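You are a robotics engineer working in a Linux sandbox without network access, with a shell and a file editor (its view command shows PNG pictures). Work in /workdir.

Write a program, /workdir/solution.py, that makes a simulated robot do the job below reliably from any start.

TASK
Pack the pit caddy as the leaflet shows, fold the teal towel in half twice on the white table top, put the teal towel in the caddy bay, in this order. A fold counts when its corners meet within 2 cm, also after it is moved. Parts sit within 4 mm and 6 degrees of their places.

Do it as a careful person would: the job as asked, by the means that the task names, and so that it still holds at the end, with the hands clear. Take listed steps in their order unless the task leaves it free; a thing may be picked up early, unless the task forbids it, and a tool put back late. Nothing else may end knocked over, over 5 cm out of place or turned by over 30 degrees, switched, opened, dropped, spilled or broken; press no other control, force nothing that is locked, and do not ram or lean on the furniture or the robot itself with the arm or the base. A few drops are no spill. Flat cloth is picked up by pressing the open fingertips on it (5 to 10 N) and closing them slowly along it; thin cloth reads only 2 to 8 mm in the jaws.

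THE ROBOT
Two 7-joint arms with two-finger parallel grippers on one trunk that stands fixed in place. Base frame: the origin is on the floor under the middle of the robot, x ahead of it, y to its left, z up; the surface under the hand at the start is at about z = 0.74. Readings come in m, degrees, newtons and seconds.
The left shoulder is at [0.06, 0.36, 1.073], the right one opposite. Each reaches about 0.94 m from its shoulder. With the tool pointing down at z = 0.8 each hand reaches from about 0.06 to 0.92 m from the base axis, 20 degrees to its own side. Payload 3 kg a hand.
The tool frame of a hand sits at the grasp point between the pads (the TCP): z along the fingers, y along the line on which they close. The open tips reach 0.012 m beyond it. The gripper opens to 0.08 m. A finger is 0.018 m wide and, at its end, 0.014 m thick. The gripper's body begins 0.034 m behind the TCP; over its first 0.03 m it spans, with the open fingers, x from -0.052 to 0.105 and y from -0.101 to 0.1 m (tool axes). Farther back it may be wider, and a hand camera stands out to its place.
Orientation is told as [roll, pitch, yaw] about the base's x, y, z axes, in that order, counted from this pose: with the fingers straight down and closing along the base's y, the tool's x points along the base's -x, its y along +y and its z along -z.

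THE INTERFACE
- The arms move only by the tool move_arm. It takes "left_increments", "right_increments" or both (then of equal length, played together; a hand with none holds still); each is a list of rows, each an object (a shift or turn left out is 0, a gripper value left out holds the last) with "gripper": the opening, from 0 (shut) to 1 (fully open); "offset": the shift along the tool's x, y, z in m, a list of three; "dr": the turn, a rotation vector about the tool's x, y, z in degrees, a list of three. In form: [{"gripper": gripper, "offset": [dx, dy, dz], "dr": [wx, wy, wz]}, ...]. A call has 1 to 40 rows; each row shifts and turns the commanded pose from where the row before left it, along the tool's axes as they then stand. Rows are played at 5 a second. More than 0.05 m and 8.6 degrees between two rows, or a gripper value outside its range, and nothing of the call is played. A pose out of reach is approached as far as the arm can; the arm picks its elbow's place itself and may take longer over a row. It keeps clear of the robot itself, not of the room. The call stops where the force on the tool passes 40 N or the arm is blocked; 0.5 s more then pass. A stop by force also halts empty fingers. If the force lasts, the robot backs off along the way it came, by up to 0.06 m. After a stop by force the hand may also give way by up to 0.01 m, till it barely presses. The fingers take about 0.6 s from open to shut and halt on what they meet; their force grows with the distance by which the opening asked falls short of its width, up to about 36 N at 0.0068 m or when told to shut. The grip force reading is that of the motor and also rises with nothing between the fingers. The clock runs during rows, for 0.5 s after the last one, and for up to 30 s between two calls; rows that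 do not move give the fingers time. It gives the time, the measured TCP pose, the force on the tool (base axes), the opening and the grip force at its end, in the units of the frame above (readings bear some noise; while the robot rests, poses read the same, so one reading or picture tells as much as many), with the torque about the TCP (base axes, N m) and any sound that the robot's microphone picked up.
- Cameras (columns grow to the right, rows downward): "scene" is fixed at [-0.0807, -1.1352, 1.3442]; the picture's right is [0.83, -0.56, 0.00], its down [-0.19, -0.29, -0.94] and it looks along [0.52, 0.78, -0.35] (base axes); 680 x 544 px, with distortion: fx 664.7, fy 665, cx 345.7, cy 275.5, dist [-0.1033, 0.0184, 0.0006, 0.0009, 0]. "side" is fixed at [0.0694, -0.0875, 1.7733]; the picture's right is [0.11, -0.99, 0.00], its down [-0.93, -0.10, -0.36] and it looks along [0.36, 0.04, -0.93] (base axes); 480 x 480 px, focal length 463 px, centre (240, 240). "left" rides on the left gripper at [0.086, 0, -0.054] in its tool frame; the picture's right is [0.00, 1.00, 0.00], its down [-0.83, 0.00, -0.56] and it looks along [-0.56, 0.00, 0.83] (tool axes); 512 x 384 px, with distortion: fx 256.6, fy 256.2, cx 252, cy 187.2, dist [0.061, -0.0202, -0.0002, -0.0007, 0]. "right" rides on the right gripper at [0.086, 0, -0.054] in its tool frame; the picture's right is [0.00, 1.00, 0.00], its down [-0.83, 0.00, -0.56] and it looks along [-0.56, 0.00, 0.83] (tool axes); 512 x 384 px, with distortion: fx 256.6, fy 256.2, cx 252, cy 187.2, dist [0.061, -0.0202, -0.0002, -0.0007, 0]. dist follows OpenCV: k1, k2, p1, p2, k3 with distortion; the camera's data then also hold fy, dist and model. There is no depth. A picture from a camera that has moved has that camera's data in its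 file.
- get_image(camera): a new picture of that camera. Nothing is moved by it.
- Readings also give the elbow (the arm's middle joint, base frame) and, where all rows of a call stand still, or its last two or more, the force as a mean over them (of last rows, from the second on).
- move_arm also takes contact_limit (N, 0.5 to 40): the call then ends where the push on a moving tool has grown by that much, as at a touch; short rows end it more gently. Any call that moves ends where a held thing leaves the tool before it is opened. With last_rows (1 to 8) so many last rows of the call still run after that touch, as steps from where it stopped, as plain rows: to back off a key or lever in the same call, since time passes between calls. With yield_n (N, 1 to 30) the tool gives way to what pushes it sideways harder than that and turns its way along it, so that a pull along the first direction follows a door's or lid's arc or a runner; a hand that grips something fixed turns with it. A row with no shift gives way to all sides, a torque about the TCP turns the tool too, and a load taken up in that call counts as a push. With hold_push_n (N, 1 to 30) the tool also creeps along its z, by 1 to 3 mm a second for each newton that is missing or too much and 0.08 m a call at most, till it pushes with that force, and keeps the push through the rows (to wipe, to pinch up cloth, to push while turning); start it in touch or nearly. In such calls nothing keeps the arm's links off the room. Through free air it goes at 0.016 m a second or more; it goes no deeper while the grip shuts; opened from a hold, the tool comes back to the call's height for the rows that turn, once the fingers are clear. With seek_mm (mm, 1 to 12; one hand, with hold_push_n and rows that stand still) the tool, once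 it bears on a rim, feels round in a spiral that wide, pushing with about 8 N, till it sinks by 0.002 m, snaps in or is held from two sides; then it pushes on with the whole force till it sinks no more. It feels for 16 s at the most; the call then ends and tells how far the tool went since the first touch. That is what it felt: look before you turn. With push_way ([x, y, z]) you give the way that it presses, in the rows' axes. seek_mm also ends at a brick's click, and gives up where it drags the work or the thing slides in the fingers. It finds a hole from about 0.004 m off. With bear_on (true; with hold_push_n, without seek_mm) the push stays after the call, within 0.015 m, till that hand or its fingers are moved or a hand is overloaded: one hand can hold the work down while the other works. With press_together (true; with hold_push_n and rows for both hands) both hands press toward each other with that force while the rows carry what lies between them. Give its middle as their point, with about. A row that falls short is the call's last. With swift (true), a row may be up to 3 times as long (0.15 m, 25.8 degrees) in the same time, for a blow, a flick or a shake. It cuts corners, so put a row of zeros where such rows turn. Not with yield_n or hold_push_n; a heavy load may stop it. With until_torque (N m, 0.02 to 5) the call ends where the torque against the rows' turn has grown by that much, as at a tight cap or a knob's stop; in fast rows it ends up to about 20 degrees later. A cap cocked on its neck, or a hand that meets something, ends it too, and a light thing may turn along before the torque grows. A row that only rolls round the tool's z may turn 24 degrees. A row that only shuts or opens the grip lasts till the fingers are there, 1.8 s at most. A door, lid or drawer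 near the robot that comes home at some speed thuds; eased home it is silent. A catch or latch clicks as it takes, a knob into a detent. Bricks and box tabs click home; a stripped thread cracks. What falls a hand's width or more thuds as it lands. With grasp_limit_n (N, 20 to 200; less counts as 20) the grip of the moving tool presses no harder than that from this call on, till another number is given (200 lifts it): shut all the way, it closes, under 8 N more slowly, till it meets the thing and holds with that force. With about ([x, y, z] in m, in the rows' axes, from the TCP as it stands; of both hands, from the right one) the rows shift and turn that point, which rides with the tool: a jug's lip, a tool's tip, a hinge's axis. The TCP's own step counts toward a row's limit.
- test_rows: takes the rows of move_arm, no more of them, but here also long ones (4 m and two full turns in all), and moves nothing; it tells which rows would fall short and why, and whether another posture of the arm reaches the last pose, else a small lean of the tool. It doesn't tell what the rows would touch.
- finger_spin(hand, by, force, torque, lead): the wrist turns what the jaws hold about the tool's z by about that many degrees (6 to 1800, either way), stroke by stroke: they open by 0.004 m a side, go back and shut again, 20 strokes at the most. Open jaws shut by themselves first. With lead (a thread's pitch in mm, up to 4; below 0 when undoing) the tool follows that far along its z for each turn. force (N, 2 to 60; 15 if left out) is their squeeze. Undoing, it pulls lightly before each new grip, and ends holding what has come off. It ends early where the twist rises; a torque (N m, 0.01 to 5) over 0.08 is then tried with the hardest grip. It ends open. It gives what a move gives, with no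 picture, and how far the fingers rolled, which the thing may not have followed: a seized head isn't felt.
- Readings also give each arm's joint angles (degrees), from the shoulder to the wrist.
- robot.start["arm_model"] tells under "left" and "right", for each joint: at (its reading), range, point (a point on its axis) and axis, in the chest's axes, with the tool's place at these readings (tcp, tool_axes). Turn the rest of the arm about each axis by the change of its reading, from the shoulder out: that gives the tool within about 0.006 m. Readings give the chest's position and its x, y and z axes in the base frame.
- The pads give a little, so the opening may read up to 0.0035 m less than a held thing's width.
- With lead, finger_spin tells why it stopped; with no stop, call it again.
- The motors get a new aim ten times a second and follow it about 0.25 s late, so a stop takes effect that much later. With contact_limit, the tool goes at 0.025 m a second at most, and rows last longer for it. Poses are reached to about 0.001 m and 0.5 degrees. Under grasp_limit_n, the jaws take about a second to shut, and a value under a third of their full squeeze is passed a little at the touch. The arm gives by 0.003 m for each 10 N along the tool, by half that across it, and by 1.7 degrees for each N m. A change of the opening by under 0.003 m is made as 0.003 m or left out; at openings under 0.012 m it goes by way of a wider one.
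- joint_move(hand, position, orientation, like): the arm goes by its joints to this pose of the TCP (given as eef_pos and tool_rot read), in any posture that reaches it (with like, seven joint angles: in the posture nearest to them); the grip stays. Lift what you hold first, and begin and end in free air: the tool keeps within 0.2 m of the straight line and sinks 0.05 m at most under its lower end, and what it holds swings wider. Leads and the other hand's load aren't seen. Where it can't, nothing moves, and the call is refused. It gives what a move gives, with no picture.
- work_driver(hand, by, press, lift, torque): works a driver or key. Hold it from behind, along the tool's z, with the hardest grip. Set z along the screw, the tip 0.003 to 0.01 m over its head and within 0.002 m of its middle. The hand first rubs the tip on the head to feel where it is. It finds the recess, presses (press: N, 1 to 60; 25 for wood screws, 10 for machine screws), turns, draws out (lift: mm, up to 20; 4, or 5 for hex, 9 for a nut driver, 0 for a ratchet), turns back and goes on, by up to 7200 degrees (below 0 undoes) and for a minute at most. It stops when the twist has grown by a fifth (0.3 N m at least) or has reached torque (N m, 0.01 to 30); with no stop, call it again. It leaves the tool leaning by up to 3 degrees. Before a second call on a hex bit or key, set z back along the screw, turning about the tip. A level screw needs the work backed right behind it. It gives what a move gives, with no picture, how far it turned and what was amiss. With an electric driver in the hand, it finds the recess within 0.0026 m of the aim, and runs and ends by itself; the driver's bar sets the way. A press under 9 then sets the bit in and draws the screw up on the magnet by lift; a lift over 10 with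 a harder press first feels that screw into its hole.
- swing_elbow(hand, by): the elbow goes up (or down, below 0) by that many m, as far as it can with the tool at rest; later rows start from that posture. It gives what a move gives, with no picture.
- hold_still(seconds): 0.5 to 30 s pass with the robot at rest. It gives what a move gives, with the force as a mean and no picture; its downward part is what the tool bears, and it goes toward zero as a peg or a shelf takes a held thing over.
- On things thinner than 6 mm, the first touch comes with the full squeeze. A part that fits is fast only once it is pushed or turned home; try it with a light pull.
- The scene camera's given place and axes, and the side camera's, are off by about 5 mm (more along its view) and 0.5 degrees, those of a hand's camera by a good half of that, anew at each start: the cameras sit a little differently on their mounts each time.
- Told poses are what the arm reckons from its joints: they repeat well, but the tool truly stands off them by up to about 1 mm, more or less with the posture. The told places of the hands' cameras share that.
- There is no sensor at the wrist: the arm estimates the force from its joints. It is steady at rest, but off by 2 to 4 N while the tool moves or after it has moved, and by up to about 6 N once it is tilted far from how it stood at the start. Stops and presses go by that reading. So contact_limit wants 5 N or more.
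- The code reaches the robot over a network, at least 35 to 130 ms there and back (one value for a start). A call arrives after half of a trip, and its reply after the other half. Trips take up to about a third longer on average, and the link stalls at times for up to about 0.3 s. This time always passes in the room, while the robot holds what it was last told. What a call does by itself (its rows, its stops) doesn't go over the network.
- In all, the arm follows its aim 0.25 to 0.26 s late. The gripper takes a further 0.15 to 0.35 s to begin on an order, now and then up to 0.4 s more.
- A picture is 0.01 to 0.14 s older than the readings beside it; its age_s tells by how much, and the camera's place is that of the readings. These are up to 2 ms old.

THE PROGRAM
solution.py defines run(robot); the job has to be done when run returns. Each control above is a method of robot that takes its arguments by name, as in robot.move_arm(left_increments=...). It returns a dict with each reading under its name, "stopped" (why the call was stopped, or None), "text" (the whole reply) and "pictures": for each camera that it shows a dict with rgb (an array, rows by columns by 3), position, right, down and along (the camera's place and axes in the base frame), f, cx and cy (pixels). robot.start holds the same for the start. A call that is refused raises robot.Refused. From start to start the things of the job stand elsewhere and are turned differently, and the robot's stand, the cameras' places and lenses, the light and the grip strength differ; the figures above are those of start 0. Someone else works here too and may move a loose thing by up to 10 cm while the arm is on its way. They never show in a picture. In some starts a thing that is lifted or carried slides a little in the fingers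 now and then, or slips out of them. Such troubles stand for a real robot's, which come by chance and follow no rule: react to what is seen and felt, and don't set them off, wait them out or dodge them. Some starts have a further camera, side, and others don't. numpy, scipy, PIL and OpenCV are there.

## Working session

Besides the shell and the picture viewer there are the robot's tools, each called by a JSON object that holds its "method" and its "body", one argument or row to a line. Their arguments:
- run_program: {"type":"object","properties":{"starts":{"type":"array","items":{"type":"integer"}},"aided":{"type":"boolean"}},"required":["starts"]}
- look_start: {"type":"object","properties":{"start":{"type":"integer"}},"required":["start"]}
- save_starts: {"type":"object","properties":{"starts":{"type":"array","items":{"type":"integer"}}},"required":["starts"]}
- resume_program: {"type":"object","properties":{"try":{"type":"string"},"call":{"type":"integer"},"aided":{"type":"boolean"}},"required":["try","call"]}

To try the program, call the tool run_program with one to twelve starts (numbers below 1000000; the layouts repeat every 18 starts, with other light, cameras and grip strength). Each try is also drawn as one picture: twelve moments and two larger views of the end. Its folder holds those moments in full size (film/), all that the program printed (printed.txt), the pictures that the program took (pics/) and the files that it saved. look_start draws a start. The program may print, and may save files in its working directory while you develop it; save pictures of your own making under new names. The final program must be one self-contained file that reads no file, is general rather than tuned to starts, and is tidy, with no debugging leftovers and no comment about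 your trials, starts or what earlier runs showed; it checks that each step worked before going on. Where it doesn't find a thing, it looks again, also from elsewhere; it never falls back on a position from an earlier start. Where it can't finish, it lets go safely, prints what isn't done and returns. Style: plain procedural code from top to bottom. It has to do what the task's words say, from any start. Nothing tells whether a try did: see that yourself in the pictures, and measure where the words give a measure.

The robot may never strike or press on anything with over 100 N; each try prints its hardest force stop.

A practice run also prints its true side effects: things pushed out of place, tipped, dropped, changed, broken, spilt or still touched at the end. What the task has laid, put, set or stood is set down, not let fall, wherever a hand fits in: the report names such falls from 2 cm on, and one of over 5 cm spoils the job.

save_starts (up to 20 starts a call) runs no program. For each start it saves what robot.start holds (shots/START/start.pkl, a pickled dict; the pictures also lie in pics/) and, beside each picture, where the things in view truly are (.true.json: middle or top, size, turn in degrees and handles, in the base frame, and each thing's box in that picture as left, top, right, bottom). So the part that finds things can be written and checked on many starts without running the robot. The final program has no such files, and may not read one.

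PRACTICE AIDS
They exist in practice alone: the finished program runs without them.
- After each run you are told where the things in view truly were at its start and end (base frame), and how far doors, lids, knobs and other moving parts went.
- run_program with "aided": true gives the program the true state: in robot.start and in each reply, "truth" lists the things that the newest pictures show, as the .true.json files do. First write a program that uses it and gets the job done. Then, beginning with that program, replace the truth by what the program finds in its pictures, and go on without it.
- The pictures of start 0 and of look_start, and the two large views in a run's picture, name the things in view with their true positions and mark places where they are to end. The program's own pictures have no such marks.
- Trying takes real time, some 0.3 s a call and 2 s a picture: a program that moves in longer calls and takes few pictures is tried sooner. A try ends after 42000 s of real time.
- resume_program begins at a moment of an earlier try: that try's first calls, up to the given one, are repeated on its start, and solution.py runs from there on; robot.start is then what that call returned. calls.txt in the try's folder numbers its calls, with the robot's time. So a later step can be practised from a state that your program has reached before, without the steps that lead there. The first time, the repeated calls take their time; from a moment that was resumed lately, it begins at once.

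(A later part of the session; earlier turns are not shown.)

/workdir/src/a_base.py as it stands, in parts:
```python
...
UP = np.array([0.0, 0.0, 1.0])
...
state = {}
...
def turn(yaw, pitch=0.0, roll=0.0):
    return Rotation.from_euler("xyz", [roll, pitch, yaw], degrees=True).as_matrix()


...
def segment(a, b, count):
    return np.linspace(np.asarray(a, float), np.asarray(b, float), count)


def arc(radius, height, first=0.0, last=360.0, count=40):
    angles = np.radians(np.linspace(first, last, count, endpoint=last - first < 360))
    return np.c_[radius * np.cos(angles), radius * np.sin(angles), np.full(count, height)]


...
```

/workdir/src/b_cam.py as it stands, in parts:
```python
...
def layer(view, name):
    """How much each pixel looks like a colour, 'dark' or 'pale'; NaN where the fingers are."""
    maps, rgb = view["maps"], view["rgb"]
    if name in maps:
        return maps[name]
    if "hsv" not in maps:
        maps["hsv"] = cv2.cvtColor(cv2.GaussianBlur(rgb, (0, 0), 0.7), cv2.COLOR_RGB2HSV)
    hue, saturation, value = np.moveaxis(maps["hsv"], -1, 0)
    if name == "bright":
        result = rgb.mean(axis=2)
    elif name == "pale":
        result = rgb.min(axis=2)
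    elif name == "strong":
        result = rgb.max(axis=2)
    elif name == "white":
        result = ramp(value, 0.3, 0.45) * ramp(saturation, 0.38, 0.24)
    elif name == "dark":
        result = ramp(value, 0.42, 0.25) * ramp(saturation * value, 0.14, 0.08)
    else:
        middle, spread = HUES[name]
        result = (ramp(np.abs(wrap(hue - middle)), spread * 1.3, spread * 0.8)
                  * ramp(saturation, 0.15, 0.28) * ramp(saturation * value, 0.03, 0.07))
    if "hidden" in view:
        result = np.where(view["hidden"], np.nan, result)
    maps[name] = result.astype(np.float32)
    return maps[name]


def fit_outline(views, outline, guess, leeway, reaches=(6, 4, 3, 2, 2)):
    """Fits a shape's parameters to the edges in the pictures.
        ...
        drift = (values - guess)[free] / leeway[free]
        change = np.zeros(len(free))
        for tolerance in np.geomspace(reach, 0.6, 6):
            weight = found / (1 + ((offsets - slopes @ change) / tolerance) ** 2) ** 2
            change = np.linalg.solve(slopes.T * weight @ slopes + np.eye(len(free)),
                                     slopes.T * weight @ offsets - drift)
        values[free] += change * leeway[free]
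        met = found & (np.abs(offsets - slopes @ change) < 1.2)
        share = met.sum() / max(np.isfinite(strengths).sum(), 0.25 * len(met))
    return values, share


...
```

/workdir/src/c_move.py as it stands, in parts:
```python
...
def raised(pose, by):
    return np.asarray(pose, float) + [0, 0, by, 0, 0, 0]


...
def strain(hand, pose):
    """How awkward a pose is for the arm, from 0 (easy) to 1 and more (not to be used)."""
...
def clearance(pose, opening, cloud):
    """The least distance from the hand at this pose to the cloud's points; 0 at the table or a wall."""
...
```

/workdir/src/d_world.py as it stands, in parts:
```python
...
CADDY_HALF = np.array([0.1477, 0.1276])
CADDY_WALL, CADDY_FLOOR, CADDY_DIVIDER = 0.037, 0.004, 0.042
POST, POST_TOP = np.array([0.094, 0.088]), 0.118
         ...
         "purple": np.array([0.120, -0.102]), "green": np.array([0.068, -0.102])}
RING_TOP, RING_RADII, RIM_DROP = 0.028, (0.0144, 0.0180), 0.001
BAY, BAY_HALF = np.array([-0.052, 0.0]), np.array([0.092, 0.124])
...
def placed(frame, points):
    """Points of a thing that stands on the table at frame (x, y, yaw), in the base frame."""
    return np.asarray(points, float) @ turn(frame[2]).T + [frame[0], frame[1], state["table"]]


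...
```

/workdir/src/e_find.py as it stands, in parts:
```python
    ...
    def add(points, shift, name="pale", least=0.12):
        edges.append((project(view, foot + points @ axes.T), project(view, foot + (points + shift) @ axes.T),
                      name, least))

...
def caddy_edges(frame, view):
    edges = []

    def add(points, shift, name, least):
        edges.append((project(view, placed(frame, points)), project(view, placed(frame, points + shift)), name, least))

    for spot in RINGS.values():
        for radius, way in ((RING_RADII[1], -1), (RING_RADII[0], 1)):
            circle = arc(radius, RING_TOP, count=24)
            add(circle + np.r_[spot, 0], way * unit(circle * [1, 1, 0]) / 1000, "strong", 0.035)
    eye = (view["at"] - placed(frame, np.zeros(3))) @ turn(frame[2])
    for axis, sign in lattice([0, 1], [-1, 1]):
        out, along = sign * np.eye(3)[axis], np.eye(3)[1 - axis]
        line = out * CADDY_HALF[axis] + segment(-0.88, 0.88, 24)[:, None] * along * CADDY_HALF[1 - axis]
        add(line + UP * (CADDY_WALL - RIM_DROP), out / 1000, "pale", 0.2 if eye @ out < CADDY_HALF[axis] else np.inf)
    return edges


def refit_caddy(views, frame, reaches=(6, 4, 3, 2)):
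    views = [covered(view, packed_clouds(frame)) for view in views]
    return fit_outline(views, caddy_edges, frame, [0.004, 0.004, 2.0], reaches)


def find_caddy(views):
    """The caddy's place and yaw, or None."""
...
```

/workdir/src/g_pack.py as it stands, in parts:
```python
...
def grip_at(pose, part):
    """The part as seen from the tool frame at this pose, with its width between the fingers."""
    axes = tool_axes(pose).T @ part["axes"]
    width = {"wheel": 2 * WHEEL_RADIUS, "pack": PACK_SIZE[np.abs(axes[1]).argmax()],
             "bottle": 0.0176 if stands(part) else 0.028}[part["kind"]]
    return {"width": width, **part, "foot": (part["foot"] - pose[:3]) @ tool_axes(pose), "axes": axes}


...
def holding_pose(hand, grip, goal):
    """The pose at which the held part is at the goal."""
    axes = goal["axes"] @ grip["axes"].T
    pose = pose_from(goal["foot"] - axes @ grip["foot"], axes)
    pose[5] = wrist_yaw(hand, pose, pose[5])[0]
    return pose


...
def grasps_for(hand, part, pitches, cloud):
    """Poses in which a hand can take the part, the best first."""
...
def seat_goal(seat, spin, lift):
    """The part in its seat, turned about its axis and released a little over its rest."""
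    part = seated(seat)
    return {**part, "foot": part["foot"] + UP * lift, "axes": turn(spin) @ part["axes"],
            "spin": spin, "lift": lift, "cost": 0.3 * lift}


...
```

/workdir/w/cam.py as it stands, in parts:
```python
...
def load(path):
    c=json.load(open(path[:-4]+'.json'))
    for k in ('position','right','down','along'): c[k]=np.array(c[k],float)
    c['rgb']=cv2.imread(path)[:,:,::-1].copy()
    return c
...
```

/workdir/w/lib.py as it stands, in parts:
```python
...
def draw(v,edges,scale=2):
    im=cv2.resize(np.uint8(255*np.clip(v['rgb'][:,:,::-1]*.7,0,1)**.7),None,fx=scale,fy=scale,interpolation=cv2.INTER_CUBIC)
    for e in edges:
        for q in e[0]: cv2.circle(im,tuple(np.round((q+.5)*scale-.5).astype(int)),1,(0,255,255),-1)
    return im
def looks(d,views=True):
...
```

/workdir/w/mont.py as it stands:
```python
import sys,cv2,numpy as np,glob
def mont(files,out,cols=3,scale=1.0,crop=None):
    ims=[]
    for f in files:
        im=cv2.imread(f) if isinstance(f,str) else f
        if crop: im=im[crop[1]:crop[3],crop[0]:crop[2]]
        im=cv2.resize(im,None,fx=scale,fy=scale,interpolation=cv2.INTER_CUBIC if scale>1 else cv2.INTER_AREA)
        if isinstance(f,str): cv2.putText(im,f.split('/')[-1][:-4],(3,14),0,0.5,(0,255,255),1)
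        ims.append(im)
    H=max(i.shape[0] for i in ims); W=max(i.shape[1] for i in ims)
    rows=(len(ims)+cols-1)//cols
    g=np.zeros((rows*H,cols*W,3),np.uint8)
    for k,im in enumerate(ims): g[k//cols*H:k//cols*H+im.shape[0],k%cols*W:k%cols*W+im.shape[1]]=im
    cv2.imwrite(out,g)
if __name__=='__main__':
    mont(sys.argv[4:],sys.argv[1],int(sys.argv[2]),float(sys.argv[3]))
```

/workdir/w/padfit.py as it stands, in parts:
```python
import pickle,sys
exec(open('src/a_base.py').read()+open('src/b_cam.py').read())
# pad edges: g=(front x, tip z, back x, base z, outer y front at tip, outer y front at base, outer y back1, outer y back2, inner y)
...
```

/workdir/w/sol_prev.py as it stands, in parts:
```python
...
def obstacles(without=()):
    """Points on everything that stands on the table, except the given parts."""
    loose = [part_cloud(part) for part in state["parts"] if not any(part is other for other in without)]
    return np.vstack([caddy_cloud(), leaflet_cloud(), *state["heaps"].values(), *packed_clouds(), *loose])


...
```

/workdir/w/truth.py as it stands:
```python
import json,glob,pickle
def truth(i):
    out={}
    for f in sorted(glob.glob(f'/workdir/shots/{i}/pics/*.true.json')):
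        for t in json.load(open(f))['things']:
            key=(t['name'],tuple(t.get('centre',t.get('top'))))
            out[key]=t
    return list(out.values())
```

{"method": "run_program", "body": {
  "starts": [0,3,15,1,2,4],
  "aided": true
}}

```text
start 0: the program ran to its end; ended at 305 s after 224 calls; force stops 0; side effects: none; picture: runs/008_start0/film.png
truly, at the start (base frame, m): white dish wheel middle [0.401, -0.104, 0.752], turned -163.0 degrees; white dish wheel middle [0.381, -0.009, 0.752], turned -73.0 degrees; white dish wheel middle [0.522, -0.069, 0.752], turned 60.0 degrees; white dish wheel middle [0.614, -0.023, 0.752], turned -75.0 degrees; red oil bottle middle [0.305, -0.12, 0.784], turned 99.0 degrees; yellow oil bottle middle [0.663, 0.083, 0.784], turned 179.0 degrees; green oil bottle middle [0.4, -0.232, 0.784], turned -148.0 degrees; purple oil bottle middle [0.53, -0.155, 0.784], turned -168.0 degrees; short race pack middle [0.52, -0.224, 0.788], turned -136.0 degrees; short race pack middle [0.629, -0.112, 0.788], turned -123.0 degrees; teal towel middle [0.697, -0.257, 0.759], its own corners [[0.663, -0.213, 0.744], [0.61, -0.301, 0.741], [0.785, -0.3, 0.741], [0.756, -0.135, 0.741]], 24% lying open; white table top top [0.6, -0.25, 0.74], turned -90.0 degrees; caddy bay top [0.408, 0.18, 0.744], turned -90.0 degrees; leaflet middle [0.795, 0.13, 0.873], turned -88.0 degrees; pit caddy middle [0.46, 0.18, 0.799], turned -90.0 degrees; yellow club t-shirt middle [0.475, -0.608, 0.776], its own corners (two of the hem, then the upper outer ends) [[0.396, -0.607, 0.742], [0.468, -0.597, 0.742], [0.522, -0.7, 0.741], [0.42, -0.525, 0.741]], the middle of its top edge [0.556, -0.62, 0.745], 19% lying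 open
truly, at the end (base frame, m): white dish wheel middle [0.401, -0.104, 0.752], turned -163.0 degrees; white dish wheel middle [0.463, 0.015, 0.752], turned -68.0 degrees; white dish wheel middle [0.522, -0.069, 0.752], turned 60.0 degrees; white dish wheel middle [0.614, -0.023, 0.752], turned -75.0 degrees; red oil bottle middle [0.305, -0.12, 0.784], turned 99.0 degrees; yellow oil bottle middle [0.663, 0.083, 0.784], turned 179.0 degrees; green oil bottle middle [0.4, -0.232, 0.784], turned -148.0 degrees; purple oil bottle middle [0.53, -0.155, 0.784], turned -168.0 degrees; short race pack middle [0.52, -0.224, 0.788], turned -136.0 degrees; short race pack middle [0.629, -0.112, 0.788], turned -123.0 degrees; teal towel middle [0.697, -0.257, 0.759], its own corners [[0.663, -0.213, 0.744], [0.61, -0.301, 0.741], [0.785, -0.3, 0.741], [0.756, -0.135, 0.741]], 24% lying open; white table top top [0.6, -0.25, 0.74], turned -90.0 degrees; caddy bay top [0.408, 0.18, 0.744], turned -90.0 degrees; yellow club t-shirt middle [0.475, -0.608, 0.776], its own corners (two of the hem, then the upper outer ends) [[0.396, -0.607, 0.742], [0.468, -0.597, 0.742], [0.522, -0.7, 0.741], [0.42, -0.525, 0.741]], the middle of its top edge [0.556, -0.62, 0.745], 19% lying open; pit caddy middle [0.46, 0.18, 0.799], turned -90.0 degrees
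Not done: a dark wheel could not be packed
calls 224 looks 60 filled 0

start 3: the program ran to its end; ended at 312 s after 229 calls; force stops 0; side effects: none; picture: runs/008_start3/film.png
truly, at the start (base frame, m): white dish wheel middle [0.324, 0.259, 0.752], turned 71.0 degrees; white dish wheel middle [0.341, 0.036, 0.752], turned -105.0 degrees; white dish wheel middle [0.495, 0.265, 0.752], turned -89.0 degrees; white dish wheel middle [0.536, 0.076, 0.752], turned 88.0 degrees; red oil bottle middle [0.393, 0.187, 0.784], turned -41.0 degrees; yellow oil bottle middle [0.658, 0.223, 0.784], turned -70.0 degrees; green oil bottle middle [0.428, 0.277, 0.784], turned 68.0 degrees; purple oil bottle middle [0.583, 0.223, 0.784], turned -142.0 degrees; short race pack middle [0.647, 0.335, 0.788], turned -14.0 degrees; short race pack middle [0.46, 0.141, 0.788], turned -29.0 degrees; teal towel middle [0.721, 0.013, 0.76], its own corners [[0.698, 0.044, 0.741], [0.654, -0.048, 0.741], [0.838, -0.044, 0.741], [0.827, 0.133, 0.741]], 29% lying open; white table top top [0.6, 0.05, 0.74], turned -90.0 degrees; caddy bay top [0.408, 0.48, 0.744], turned -90.0 degrees; pit caddy middle [0.46, 0.48, 0.799], turned -90.0 degrees; leaflet middle [0.802, 0.409, 0.873], turned -86.0 degrees; yellow club t-shirt middle [0.475, -0.308, 0.776], its own corners (two of the hem, then the upper outer ends) [[0.396, -0.308, 0.742], [0.467, -0.297, 0.742], [0.522, -0.4, 0.741], [0.42, -0.225, 0.741]], the middle of its top edge [0.556, -0.32, 0.745], 19% lying open
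truly, at the end (base frame, m): white dish wheel middle [0.324, 0.259, 0.752], turned 71.0 degrees; white dish wheel middle [0.341, 0.036, 0.752], turned -105.0 degrees; white dish wheel middle [0.495, 0.265, 0.752], turned -89.0 degrees; white dish wheel middle [0.536, 0.168, 0.752], turned 83.0 degrees; red oil bottle middle [0.393, 0.187, 0.784], turned -41.0 degrees; yellow oil bottle middle [0.658, 0.223, 0.784], turned -70.0 degrees; green oil bottle middle [0.428, 0.277, 0.784], turned 68.0 degrees; purple oil bottle middle [0.583, 0.223, 0.784], turned -142.0 degrees; short race pack middle [0.647, 0.335, 0.788], turned -14.0 degrees; short race pack middle [0.46, 0.141, 0.788], turned -29.0 degrees; teal towel middle [0.721, 0.013, 0.76], its own corners [[0.698, 0.044, 0.741], [0.654, -0.048, 0.741], [0.838, -0.044, 0.741], [0.827, 0.133, 0.741]], 29% lying open; white table top top [0.6, 0.05, 0.74], turned -90.0 degrees; caddy bay top [0.408, 0.48, 0.744], turned -90.0 degrees; folded yellow club t-shirt middle [0.455, -0.585, 0.771], turned -89.0 degrees; folded yellow club t-shirt middle [0.465, -0.581, 0.75], turned -91.0 degrees; pit caddy middle [0.46, 0.48, 0.799], turned -90.0 degrees
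Not done: a dark wheel could not be packed
calls 229 looks 60 filled 0

start 15: the program ran to its end; ended at 374 s after 226 calls; force stops 0; side effects: none; picture: runs/008_start15/film.png
truly, at the start (base frame, m): white dish wheel middle [0.349, 0.021, 0.752], turned -68.0 degrees; white dish wheel middle [0.391, 0.105, 0.752], turned -88.0 degrees; white dish wheel middle [0.47, 0.091, 0.752], turned -99.0 degrees; white dish wheel middle [0.645, -0.02, 0.752], turned -128.0 degrees; red oil bottle middle [0.37, -0.055, 0.784], turned 104.0 degrees; yellow oil bottle middle [0.457, 0.021, 0.784], turned -141.0 degrees; green oil bottle middle [0.541, 0.007, 0.784], turned 154.0 degrees; purple oil bottle middle [0.434, -0.086, 0.784], turned 13.0 degrees; short race pack middle [0.393, -0.154, 0.788], turned 75.0 degrees; short race pack middle [0.547, -0.099, 0.788], turned -170.0 degrees; teal towel middle [0.71, -0.162, 0.762], its own corners [[0.676, -0.138, 0.741], [0.622, -0.22, 0.745], [0.807, -0.205, 0.741], [0.765, -0.031, 0.744]], 26% lying open; white table top top [0.6, -0.15, 0.74], turned -90.0 degrees; caddy bay top [0.408, 0.28, 0.744], turned -90.0 degrees; leaflet middle [0.732, 0.332, 0.873], turned -93.0 degrees; yellow club t-shirt middle [0.475, -0.508, 0.776], its own corners (two of the hem, then the upper outer ends) [[0.396, -0.507, 0.742], [0.468, -0.497, 0.742], [0.522, -0.6, 0.741], [0.42, -0.425, 0.741]], the middle of its top edge [0.556, -0.52, 0.745], 19% lying open; pit caddy middle [0.46, 0.28, 0.799], turned -90.0 degrees
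truly, at the end (base frame, m): white dish wheel middle [0.307, -0.033, 0.752], turned -73.0 degrees; white dish wheel middle [0.391, 0.105, 0.752], turned -88.0 degrees; white dish wheel middle [0.47, 0.091, 0.752], turned -99.0 degrees; white dish wheel middle [0.645, -0.02, 0.752], turned -128.0 degrees; red oil bottle middle [0.37, -0.055, 0.784], turned 104.0 degrees; yellow oil bottle middle [0.457, 0.021, 0.784], turned -141.0 degrees; green oil bottle middle [0.541, 0.007, 0.784], turned 154.0 degrees; purple oil bottle middle [0.434, -0.086, 0.784], turned 13.0 degrees; short race pack middle [0.393, -0.154, 0.788], turned 75.0 degrees; short race pack middle [0.547, -0.099, 0.788], turned -170.0 degrees; teal towel middle [0.71, -0.162, 0.762], its own corners [[0.676, -0.138, 0.741], [0.622, -0.22, 0.745], [0.807, -0.205, 0.741], [0.765, -0.031, 0.744]], 26% lying open; white table top top [0.6, -0.15, 0.74], turned -90.0 degrees; caddy bay top [0.408, 0.28, 0.744], turned -90.0 degrees; yellow club t-shirt middle [0.475, -0.508, 0.776], its own corners (two of the hem, then the upper outer ends) [[0.396, -0.507, 0.742], [0.468, -0.497, 0.742], [0.522, -0.6, 0.741], [0.42, -0.425, 0.741]], the middle of its top edge [0.556, -0.52, 0.745], 19% lying open; pit caddy middle [0.46, 0.28, 0.799], turned -90.0 degrees; leaflet middle [0.732, 0.332, 0.873], turned -93.0 degrees
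Not done: a dark wheel could not be packed
calls 226 looks 61 filled 0

start 1: the program ran to its end; ended at 366 s after 238 calls; force stops 0; side effects: none; picture: runs/008_start1/film.png
truly, at the start (base frame, m): white dish wheel middle [0.515, -0.218, 0.752], turned -180.0 degrees; white dish wheel middle [0.469, -0.124, 0.752], turned 89.0 degrees; white dish wheel middle [0.521, -0.01, 0.752], turned -90.0 degrees; white dish wheel middle [0.652, -0.022, 0.752], turned -81.0 degrees; red oil bottle middle [0.382, -0.054, 0.784], turned -61.0 degrees; yellow oil bottle middle [0.382, -0.173, 0.784], turned -147.0 degrees; green oil bottle middle [0.448, 0.004, 0.784], turned -86.0 degrees; purple oil bottle middle [0.561, -0.125, 0.784], turned -164.0 degrees; short race pack middle [0.573, -0.072, 0.788], turned -86.0 degrees; short race pack middle [0.631, -0.129, 0.788], turned -75.0 degrees; teal towel middle [0.695, -0.261, 0.761], its own corners [[0.682, -0.237, 0.748], [0.612, -0.302, 0.741], [0.818, -0.304, 0.741], [0.729, -0.178, 0.741]], 24% lying open; white table top top [0.6, -0.25, 0.74], turned -90.0 degrees; caddy bay top [0.408, 0.18, 0.744], turned -90.0 degrees; leaflet middle [0.811, 0.11, 0.873], turned -89.0 degrees; pit caddy middle [0.46, 0.18, 0.799], turned -90.0 degrees; yellow club t-shirt middle [0.475, -0.608, 0.776], its own corners (two of the hem, then the upper outer ends) [[0.396, -0.608, 0.742], [0.467, -0.597, 0.742], [0.522, -0.7, 0.741], [0.42, -0.525, 0.741]], the middle of its top edge [0.556, -0.62, 0.745], 19% lying open
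truly, at the end (base frame, m): white dish wheel middle [0.521, -0.221, 0.752], turned -178.0 degrees; white dish wheel middle [0.469, -0.124, 0.752], turned 89.0 degrees; white dish wheel middle [0.521, -0.01, 0.752], turned -90.0 degrees; white dish wheel middle [0.652, -0.022, 0.752], turned -81.0 degrees; red oil bottle middle [0.382, -0.054, 0.784], turned -61.0 degrees; yellow oil bottle middle [0.382, -0.173, 0.784], turned -147.0 degrees; green oil bottle middle [0.448, 0.004, 0.784], turned -86.0 degrees; purple oil bottle middle [0.561, -0.125, 0.784], turned -164.0 degrees; short race pack middle [0.573, -0.072, 0.788], turned -86.0 degrees; short race pack middle [0.631, -0.129, 0.788], turned -75.0 degrees; teal towel middle [0.695, -0.261, 0.761], its own corners [[0.682, -0.237, 0.748], [0.612, -0.302, 0.741], [0.818, -0.304, 0.741], [0.729, -0.178, 0.741]], 24% lying open; white table top top [0.6, -0.25, 0.74], turned -90.0 degrees; caddy bay top [0.408, 0.18, 0.744], turned -90.0 degrees; yellow club t-shirt middle [0.475, -0.608, 0.776], its own corners (two of the hem, then the upper outer ends) [[0.396, -0.608, 0.742], [0.467, -0.597, 0.742], [0.522, -0.7, 0.741], [0.42, -0.525, 0.741]], the middle of its top edge [0.556, -0.62, 0.745], 19% lying open; pit caddy middle [0.46, 0.18, 0.799], turned -90.0 degrees
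Not done: a dark wheel could not be packed
calls 238 looks 63 filled 0

start 2: the program ran to its end; ended at 351 s after 219 calls; force stops 0; side effects: none; picture: runs/008_start2/film.png
truly, at the start (base frame, m): white dish wheel middle [0.253, -0.037, 0.752], turned -6.0 degrees; white dish wheel middle [0.348, 0.006, 0.752], turned -29.0 degrees; white dish wheel middle [0.458, 0.005, 0.752], turned -83.0 degrees; white dish wheel middle [0.624, -0.046, 0.752], turned -88.0 degrees; red oil bottle middle [0.318, -0.192, 0.784], turned 82.0 degrees; yellow oil bottle middle [0.515, -0.079, 0.784], turned -96.0 degrees; green oil bottle middle [0.353, -0.1, 0.784], turned -170.0 degrees; purple oil bottle middle [0.503, -0.134, 0.784], turned -153.0 degrees; short race pack middle [0.44, -0.071, 0.788], turned -86.0 degrees; short race pack middle [0.593, -0.113, 0.788], turned -96.0 degrees; teal towel middle [0.676, -0.183, 0.762], its own corners [[0.639, -0.149, 0.741], [0.561, -0.23, 0.743], [0.774, -0.243, 0.741], [0.74, -0.051, 0.741]], 28% lying open; white table top top [0.55, -0.2, 0.74], turned -90.0 degrees; caddy bay top [0.358, 0.23, 0.744], turned -90.0 degrees; leaflet middle [0.717, 0.21, 0.873], turned -90.0 degrees; pit caddy middle [0.41, 0.23, 0.799], turned -90.0 degrees; yellow club t-shirt middle [0.425, -0.558, 0.776], its own corners (two of the hem, then the upper outer ends) [[0.346, -0.558, 0.742], [0.417, -0.547, 0.742], [0.472, -0.65, 0.741], [0.37, -0.475, 0.741]], the middle of its top edge [0.506, -0.57, 0.745], 19% lying open
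truly, at the end (base frame, m): white dish wheel middle [0.253, -0.037, 0.752], turned -6.0 degrees; white dish wheel middle [0.353, -0.001, 0.752], turned -29.0 degrees; white dish wheel middle [0.459, 0.001, 0.752], turned -96.0 degrees; white dish wheel middle [0.624, -0.046, 0.752], turned -88.0 degrees; red oil bottle middle [0.318, -0.192, 0.784], turned 82.0 degrees; yellow oil bottle middle [0.515, -0.079, 0.784], turned -96.0 degrees; green oil bottle middle [0.353, -0.1, 0.784], turned -170.0 degrees; purple oil bottle middle [0.503, -0.134, 0.784], turned -153.0 degrees; short race pack middle [0.44, -0.071, 0.788], turned -86.0 degrees; short race pack middle [0.593, -0.113, 0.788], turned -96.0 degrees; teal towel middle [0.676, -0.183, 0.762], its own corners [[0.639, -0.149, 0.741], [0.561, -0.23, 0.743], [0.774, -0.243, 0.741], [0.74, -0.051, 0.741]], 28% lying open; white table top top [0.55, -0.2, 0.74], turned -90.0 degrees; caddy bay top [0.358, 0.23, 0.744], turned -90.0 degrees; yellow club t-shirt middle [0.425, -0.558, 0.776], its own corners (two of the hem, then the upper outer ends) [[0.346, -0.558, 0.742], [0.417, -0.547, 0.742], [0.472, -0.65, 0.741], [0.37, -0.475, 0.741]], the middle of its top edge [0.506, -0.57, 0.745], 19% lying open; pit caddy middle [0.41, 0.23, 0.799], turned -90.0 degrees; leaflet middle [0.717, 0.21, 0.873], turned -90.0 degrees
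Not done: a dark wheel could not be packed
calls 219 looks 59 filled 0

start 4: the program ran to its end; ended at 408 s after 258 calls; force stops 0; side effects: none; picture: runs/008_start4/film.png
truly, at the start (base frame, m): white dish wheel middle [0.347, -0.02, 0.752], turned -97.0 degrees; white dish wheel middle [0.487, -0.239, 0.752], turned 129.0 degrees; white dish wheel middle [0.332, -0.153, 0.752], turned -160.0 degrees; white dish wheel middle [0.64, -0.014, 0.752], turned -97.0 degrees; red oil bottle middle [0.31, -0.278, 0.784], turned -51.0 degrees; yellow oil bottle middle [0.508, -0.072, 0.784], turned -110.0 degrees; green oil bottle middle [0.584, -0.165, 0.784], turned 45.0 degrees; purple oil bottle middle [0.422, -0.038, 0.784], turned -125.0 degrees; short race pack middle [0.51, -0.151, 0.788], turned -51.0 degrees; short race pack middle [0.611, -0.101, 0.788], turned -67.0 degrees; teal towel middle [0.688, -0.259, 0.761], its own corners [[0.653, -0.229, 0.745], [0.602, -0.322, 0.741], [0.797, -0.298, 0.741], [0.754, -0.135, 0.741]], 24% lying open; white table top top [0.6, -0.25, 0.74], turned -90.0 degrees; caddy bay top [0.408, 0.18, 0.744], turned -90.0 degrees; leaflet middle [0.795, 0.109, 0.873], turned -87.0 degrees; pit caddy middle [0.46, 0.18, 0.799], turned -90.0 degrees; yellow club t-shirt middle [0.475, -0.608, 0.776], its own corners (two of the hem, then the upper outer ends) [[0.396, -0.607, 0.742], [0.468, -0.597, 0.742], [0.522, -0.7, 0.741], [0.42, -0.525, 0.741]], the middle of its top edge [0.556, -0.62, 0.745], 19% lying open
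truly, at the end (base frame, m): white dish wheel middle [0.347, -0.021, 0.752], turned -97.0 degrees; white dish wheel middle [0.487, -0.239, 0.752], turned 129.0 degrees; white dish wheel middle [0.332, -0.153, 0.752], turned -160.0 degrees; white dish wheel middle [0.64, -0.014, 0.752], turned -97.0 degrees; red oil bottle middle [0.31, -0.278, 0.784], turned -51.0 degrees; yellow oil bottle middle [0.508, -0.072, 0.784], turned -110.0 degrees; green oil bottle middle [0.584, -0.165, 0.784], turned 45.0 degrees; purple oil bottle middle [0.422, -0.038, 0.784], turned -125.0 degrees; short race pack middle [0.51, -0.151, 0.788], turned -51.0 degrees; short race pack middle [0.611, -0.101, 0.788], turned -67.0 degrees; teal towel middle [0.688, -0.259, 0.761], its own corners [[0.653, -0.229, 0.745], [0.602, -0.322, 0.741], [0.797, -0.298, 0.741], [0.754, -0.135, 0.741]], 24% lying open; white table top top [0.6, -0.25, 0.74], turned -90.0 degrees; caddy bay top [0.408, 0.18, 0.744], turned -90.0 degrees; yellow club t-shirt middle [0.475, -0.608, 0.776], its own corners (two of the hem, then the upper outer ends) [[0.396, -0.607, 0.742], [0.468, -0.597, 0.742], [0.522, -0.7, 0.741], [0.42, -0.525, 0.741]], the middle of its top edge [0.556, -0.62, 0.745], 19% lying open; pit caddy middle [0.46, 0.18, 0.799], turned -90.0 degrees
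Not done: a dark wheel could not be packed
calls 258 looks 73 filled 0
```

```bash
cd /workdir && cat > w/t2.py <<'EOF'
exec(open('w/lib.py').read())
import time
state.update(pickle.load(open('runs/008_start0/state.pkl','rb')))
seat=state['seats'][0]
part=min([p for p in state['parts'] if p['kind']=='wheel'],key=lambda p:abs(p['foot'][0]-.463)); cl=obstacles([part])
G=grasps_for('left',part,(38,),cl); print(G[:2])
grip=grip_at(G[0],part)
for spin in range(0,360,20):
    r=[]
    for lift in (0,.004,.008,.012):
        pose=holding_pose('left',grip,seat_goal(seat,spin,lift))
        r.append([round(clearance(raised(pose,by),.064,cl)*1e3,1) for by in (0,.02,.05)])
    print(pose.round(2),round(strain('left',pose),2),r)
EOF
python3 w/t2.py; sed -n 8,16p runs/008_start0/log.txt | cut -c1-200
```

```text
[array([   0.4628,    0.0141,    0.767 ,    0.    ,   38.    , -100.0322]), array([  0.4628,   0.0141,   0.767 ,   0.    ,  38.    , -90.0322])]
[ 0.55  0.27  0.78  0.   38.   -9.99] 0.0 [[0.0, 0.0, 3.8], [0.0, 2.6, 6.8], [0.0, 3.2, 9.9], [0.0, 4.0, 13.1]]
[ 0.55  0.27  0.78  0.   38.   10.01] 0.0 [[0.0, 0.0, 3.8], [0.0, 2.9, 6.8], [0.0, 3.2, 9.9], [0.0, 4.0, 13.1]]
[ 0.55  0.27  0.78 -0.   38.   30.01] 0.0 [[0.0, 0.0, 4.0], [0.0, 2.4, 6.9], [0.0, 3.5, 10.1], [0.0, 4.2, 13.2]]
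[ 0.55  0.27  0.78  0.   38.   50.01] 0.03 [[0.0, 0.0, 0.0], [0.0, 0.0, 0.0], [0.0, 0.0, 0.0], [0.0, 0.0, 0.0]]
[ 0.55  0.27  0.78  0.   38.   70.01] 0.48 [[0.0, 0.0, 0.0], [0.0, 0.0, 0.0], [0.0, 0.0, 0.0], [0.0, 0.0, 0.0]]
[ 0.55  0.27  0.78  0.   38.   90.01] 0.92 [[0.0, 0.0, 0.0], [0.0, 0.0, 0.0], [0.0, 0.0, 0.0], [0.0, 0.0, 0.0]]
[  0.55   0.27   0.78   0.    38.   110.01] 1.37 [[0.0, 0.0, 0.0], [0.0, 0.0, 0.0], [0.0, 0.0, 0.0], [0.0, 0.0, 0.0]]
[   0.55    0.27    0.78    0.     38.   -229.99] 1.57 [[0.0, 0.0, 0.0], [0.0, 0.0, 0.0], [0.0, 0.0, 0.0], [0.0, 0.0, 0.0]]
[   0.55    0.27    0.78   -0.     38.   -209.99] 1.16 [[0.0, 0.0, 4.0], [0.0, 2.4, 6.9], [0.0, 3.5, 10.1], [0.0, 4.2, 13.2]]
[   0.55    0.27    0.78    0.     38.   -189.99] 1.42 [[0.0, 0.0, 3.8], [0.0, 2.4, 6.8], [0.0, 3.2, 9.9], [0.0, 4.0, 13.1]]
[   0.55    0.27    0.78    0.     38.   -169.99] 1.13 [[0.0, 0.0, 3.8], [0.0, 2.5, 6.8], [0.0, 3.2, 9.9], [0.0, 4.0, 13.1]]
[   0.55    0.27    0.78    0.     38.   -149.99] 0.45 [[0.0, 0.0, 4.0], [0.0, 2.5, 6.9], [0.0, 3.5, 10.1], [0.0, 4.2, 13.2]]
[   0.55    0.27    0.78    0.     38.   -129.99] 0.0 [[0.0, 3.6, 4.2], [0.0, 4.8, 7.1], [0.0, 3.7, 10.2], [0.0, 4.4, 13.4]]
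[   0.55    0.27    0.78    0.     38.   -109.99] 0.0 [[0.0, 3.4, 3.9], [0.0, 4.5, 6.8], [0.9, 3.3, 10.0], [2.2, 4.1, 13.1]]
[  0.55   0.27   0.78   0.    38.   -89.99] 0.0 [[0.0, 2.7, 3.8], [1.0, 3.8, 6.8], [2.7, 3.2, 9.9], [2.7, 4.0, 13.1]]
[  0.55   0.27   0.78   0.    38.   -69.99] 0.0 [[0.0, 3.4, 3.9], [0.0, 4.5, 6.8], [1.1, 3.3, 10.0], [2.3, 4.1, 13.1]]
[  0.55   0.27   0.78   0.    38.   -49.99] 0.0 [[0.0, 3.0, 4.2], [0.0, 4.8, 7.1], [0.0, 3.7, 10.2], [0.0, 4.4, 13.4]]
[  0.55   0.27   0.78   0.    38.   -29.99] 0.0 [[0.0, 0.0, 4.0], [0.0, 2.8, 6.9], [0.0, 3.5, 10.1], [0.0, 4.2, 13.2]]
   9   11.1   refit_caddy [view9l] [0.4591 0.1809 0.0278] -> [[0.46   0.1792 0.0389], 0.928] 
   9   11.1  survey  -> None 1 [<dark wheel [522.4 -69.3 740. ] z[0. 0.] y-0 s1.00>, <dark wheel [ 400.9 -104.5  740. ] z[0. 0.] y-0 s0.99>, <dark wheel [613.7 -23.2 740. ] z[0. 0.] y-0 s0.98>, <dark 
  11   13.0   in_reach -> True 
  12   13.0   in_reach -> True 
  12   13.0  plan_transfer -> [[  0.3811  -0.0096   0.767    0.      38.     -50.0333], <dark wheel [554.  267.3 752. ] z[0. 0.] y-40>, 0.16] 
  12   13.0  > pick_up  left <dark wheel [381.1  -9.6 740. ] z[0. 0.] y-0 s0.97> [  0.3811  -0.0096   0.767    0.      38.     -50.0333] 0.16
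  14   15.7   likeness [view14l] <dark wheel [382.1  -9.4 740. ] z[0. 0.] y-0 s0.97> 1
  14   15.7   nothing_moved -> True 
  16   18.7   likeness [view16l] <dark wheel [382.7  -9.6 740. ] z[0. 0.] y-0 s0.97> 1
```

```bash
cd /workdir && sed -n 17,40p runs/008_start0/log.txt | cut -c1-220
```

```text
  17   18.7   move None [] [l, [ 0.382  -0.0089  0.766 ], [ 1.4 -1.6  0.2], 0.0762]
  18   23.3   set_jaws  left 0 -> 0.0563 
  21   25.8  pick_up -> <dark wheel [-16.7   0.2  20.2] z[35.5 -0.1] y123 s0.97> 
  21   25.8  > insert  <dark wheel [-16.7   0.2  20.2] z[35.5 -0.1] y123 s0.97> seat(dark wheel 0.004) <dark wheel [554.  267.3 752. ] z[0. 0.] y-40> 0.16
  23   28.4   check_grip view23l left <dark wheel [-16.7   0.2  20.2] z[35.5 -0.1] y123 s0.97> -> <dark wheel [-16.1   0.2  20. ] z[35.5 -0.1] y123 s0.97> 
  23   28.4   refit_caddy [view23l] [0.46   0.1792 0.0389] -> [[0.46   0.1792 0.0389], 0] 
  23   28.4    refit_caddy [view23l] [  0.43    0.154 -87.   ] [8, 6, 4, 3, 2] -> [[  0.43    0.154 -87.   ], 0] 
  23   28.4    refit_caddy [view23l] [ 0.43   0.154 93.   ] [8, 6, 4, 3, 2] -> [[ 0.4244  0.1496 94.195 ], 0.06429] 
  23   28.4   find_caddy -> None 
  23   28.4  insert -> [False, <dark wheel [-16.1   0.2  20. ] z[35.5 -0.1] y123 s0.97>] 
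  23   28.4  > set_down  left <dark wheel [-16.1   0.2  20. ] z[35.5 -0.1] y123 s0.97> <dark wheel [381.1  -9.6 740. ] z[0. 0.] y-0 s0.97> 0.16
  25   31.7   check_grip view25l left <dark wheel [-16.1   0.2  20. ] z[35.5 -0.1] y123 s0.97> -> <dark wheel [-15.9   0.2  19.8] z[35.5 -0.1] y123 s0.97> 
  27   33.7   STOP stopped in row 1 (left hand): touch [] [l, [ 0.3808 -0.0098  0.7662], [ 0.8 -1.3 -0.3], 0.0563]
  28   36.9   set_jaws  left 0.0633 -> 0.0634 
  30   39.4  set_down -> None 
  30   39.4 fill_seat -> None cpu1.8
  30   39.4 > fill_seat  seat(dark wheel 0.004)
  32   42.4   refit_caddy [view32l] [0.46   0.1792 0.0389] -> [[0.46   0.1797 0.0304], 0.928] 
  32   42.4  survey  -> None 1 [<dark wheel [522.2 -69.1 740. ] z[0. 0.] y-0 s0.99>, <dark wheel [613.7 -22.9 740. ] z[0. 0.] y-0 s0.99>, <dark wheel [ 400.4 -104.7  740. ] z[0. 0.] y-0 s0.99>, <dark wheel [379.8  -9.8 7
  34   44.3   in_reach -> True 
  35   44.3   in_reach -> True 
  35   44.3  plan_transfer -> [[  0.3798  -0.0098   0.767    0.      38.     -50.0365], <dark wheel [553.9 267.8 752. ] z[0. 0.] y-40>, 0.16] 
  35   44.3  > pick_up  left <dark wheel [379.8  -9.8 740. ] z[0. 0.] y-0 s0.98> [  0.3798  -0.0098   0.767    0.      38.     -50.0365] 0.16
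  37   46.9   likeness [view37l] <dark wheel [381.1  -9.5 740. ] z[0. 0.] y-0 s0.98> 1
```

```bash
cd /workdir && cat > w/t2.py <<'EOF'
exec(open('w/lib.py').read())
ims=[]
for d,n in (('runs/008_start0',23),('runs/005_start0',47),('runs/005_start0',222),('runs/005_start0',219)):
    s={s['n']:s for s in looks(d)}[n]; state.update(s['state']); v=s['view']
    print(s['pose'])
    ims.append(draw(v,caddy_edges(state['caddy'],v),1.2))
cv2.imwrite('w/a.png',np.vstack([np.hstack(ims[:2]),np.hstack(ims[2:])]))
EOF
python3 w/t2.py
```

```text
[  0.5534   0.2683   0.899   -0.5     38.     -90.1   ]
[ 0.5548  0.2682  0.9001  0.     37.8    -0.1   ]
[  0.5795   0.2105   0.8525   0.2     -0.3    -60.    ]
[  0.5808   0.2074   0.9431   0.       0.     -59.6   ]
```

View /workdir/w/a.png

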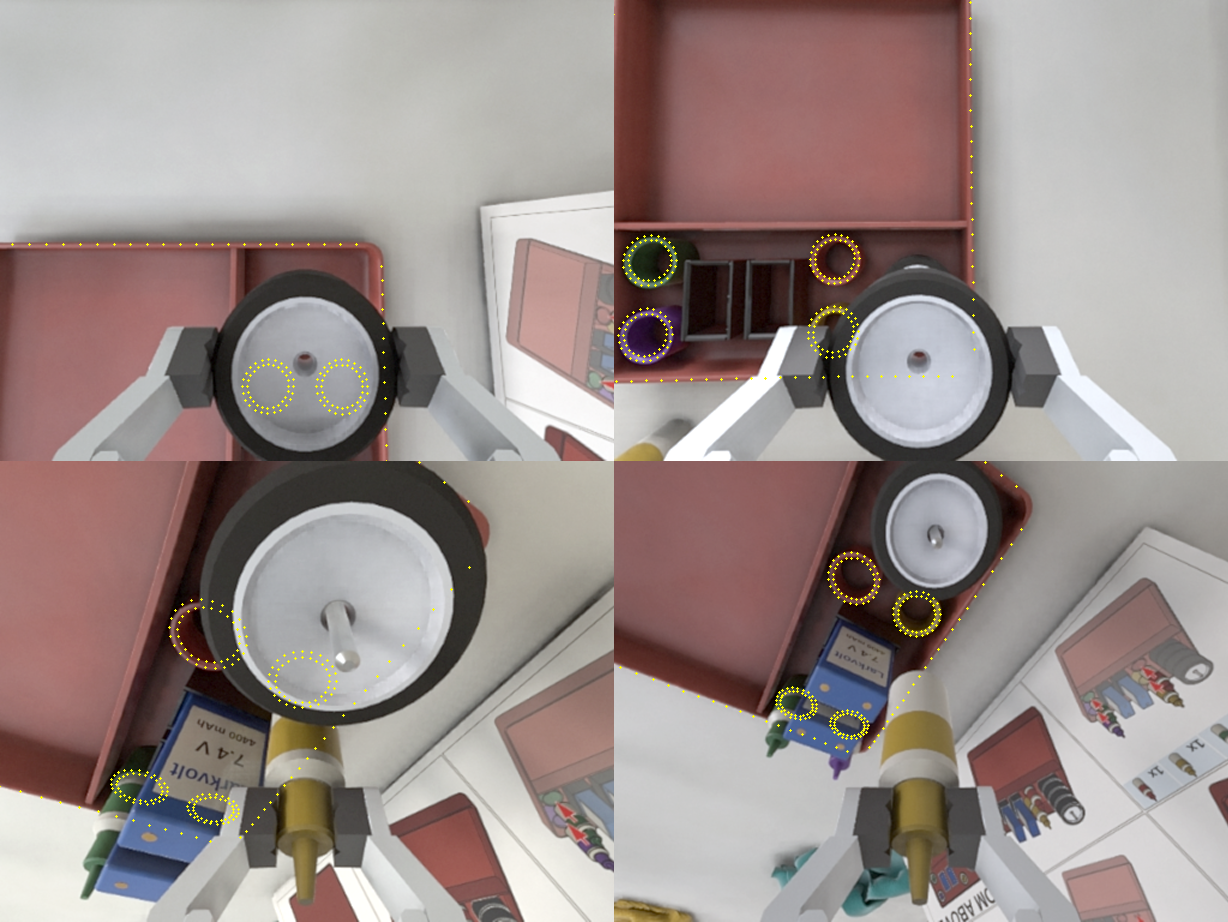

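```bash
cd /workdir && python3 - <<'EOF'
s=open('src/e_find.py').read()
a=s.index('    eye = (view["at"] - placed(frame, np.zeros(3))) @ turn(frame[2])'); b=s.index('def refit_caddy')
s=s[:a]+'''    eye = (view["at"] - placed(frame, np.zeros(3))) @ turn(frame[2])
    corners = [arc(1.0, 0, first, first + 90, 6) for first in range(0, 360, 90)]
    middles = [np.r_[np.sign(corner[2, :2]) * (CADDY_HALF - CADDY_CORNER), 0] for corner in corners]
    line = np.vstack([np.vstack([segment(middles[k - 1], middles[k], 30)[1:-1], np.tile(middles[k], (6, 1))])
                      for k in range(4)])
    out = np.vstack([np.vstack([np.tile(corner[0], (28, 1)), corner]) for corner in corners])
    rim, foot = line + out * CADDY_CORNER + UP * RIM_HEIGHT, line + out * (CADDY_CORNER - FOOT_INSET) + UP * FOOT_HEIGHT
    outside = np.sum((eye - rim) * out, axis=1) / eye[2]
    add(rim, -out / 1000, "ruddy", np.where(outside < 0, 0.06, np.inf))
    add(foot, -out / 1000, "ruddy", np.where(outside > 0.2, 0.04, np.inf))
    return edges


'''+s[b:]
open('src/e_find.py','w').write(s)
s=open('src/b_cam.py').read()
s=s.replace('''    elif name == "white":''','''    elif name == "ruddy":
        result = rgb[..., 0] - rgb[..., 1]
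    elif name == "white":''')
s=s.replace("0.25 * len(met))","min(0.25 * len(met), 24))")
open('src/b_cam.py','w').write(s)
s=open('src/d_world.py').read()
s=s.replace("RING_TOP, RING_RADII, RIM_DROP = 0.028, (0.0144, 0.0180), 0.001","RING_TOP, RING_RADII = 0.028, (0.0144, 0.0180)")
s=s.replace("CADDY_WALL, CADDY_FLOOR,","CADDY_CORNER, RIM_HEIGHT, FOOT_HEIGHT, FOOT_INSET = 0.012, 0.036, 0.001, 0.0\nCADDY_WALL, CADDY_FLOOR,")
open('src/d_world.py','w').write(s)
EOF
cat > w/t2.py <<'EOF'
exec(open('w/lib.py').read())
g=np.r_[0,0,0,147.7,127.6,12,36,1,0]
def outline(p,view):
    global CADDY_HALF,CADDY_CORNER,RIM_HEIGHT,FOOT_HEIGHT,FOOT_INSET
    CADDY_HALF=p[3:5]/1e3; CADDY_CORNER,RIM_HEIGHT,FOOT_HEIGHT,FOOT_INSET=p[5:9]/1e3
    return caddy_edges(c+p[:3]*[1e-3,1e-3,1],view)
for d in ('008_start0','008_start3','008_start1','008_start2','008_start4','008_start15'):
    L=looks('runs/'+d); state.update(L[-1]['state']); c=np.r_[[t for t in L[0]['truth'] if t['name']=='pit caddy'][0]['centre'][:2],0]
    V=[s['view'] for s in L[:10] if s['hand']=='left' and s['by']!='insert']
    p,sh=fit_outline(V,outline,g,np.r_[2,2,1,2,2,4,3,3,3]); print(d,p.round(2),round(sh,2))
EOF
python3 w/t2.py
```

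```text
008_start0 [ -0.02  -0.21   0.16 147.63 126.93  11.91  36.42  -0.26   1.48] 0.94
008_start3 [ -0.5   -1.4    0.03 147.84 128.03  12.52  35.31   2.94   2.43] 1.0
008_start1 [ -0.14   0.01   0.04 147.77 127.61  11.66  34.9    1.15   1.1 ] 0.88
008_start2 [ -0.45  -1.75   0.07 148.77 128.35  13.95  33.52   3.29   2.28] 0.85
008_start4 [ -1.24  -1.17  -0.   148.37 128.91  13.84  34.58   3.79   3.62] 0.93
008_start15 [ -1.79   0.66   0.16 147.63 127.48  12.16  36.2   -0.66   2.58] 0.9
```

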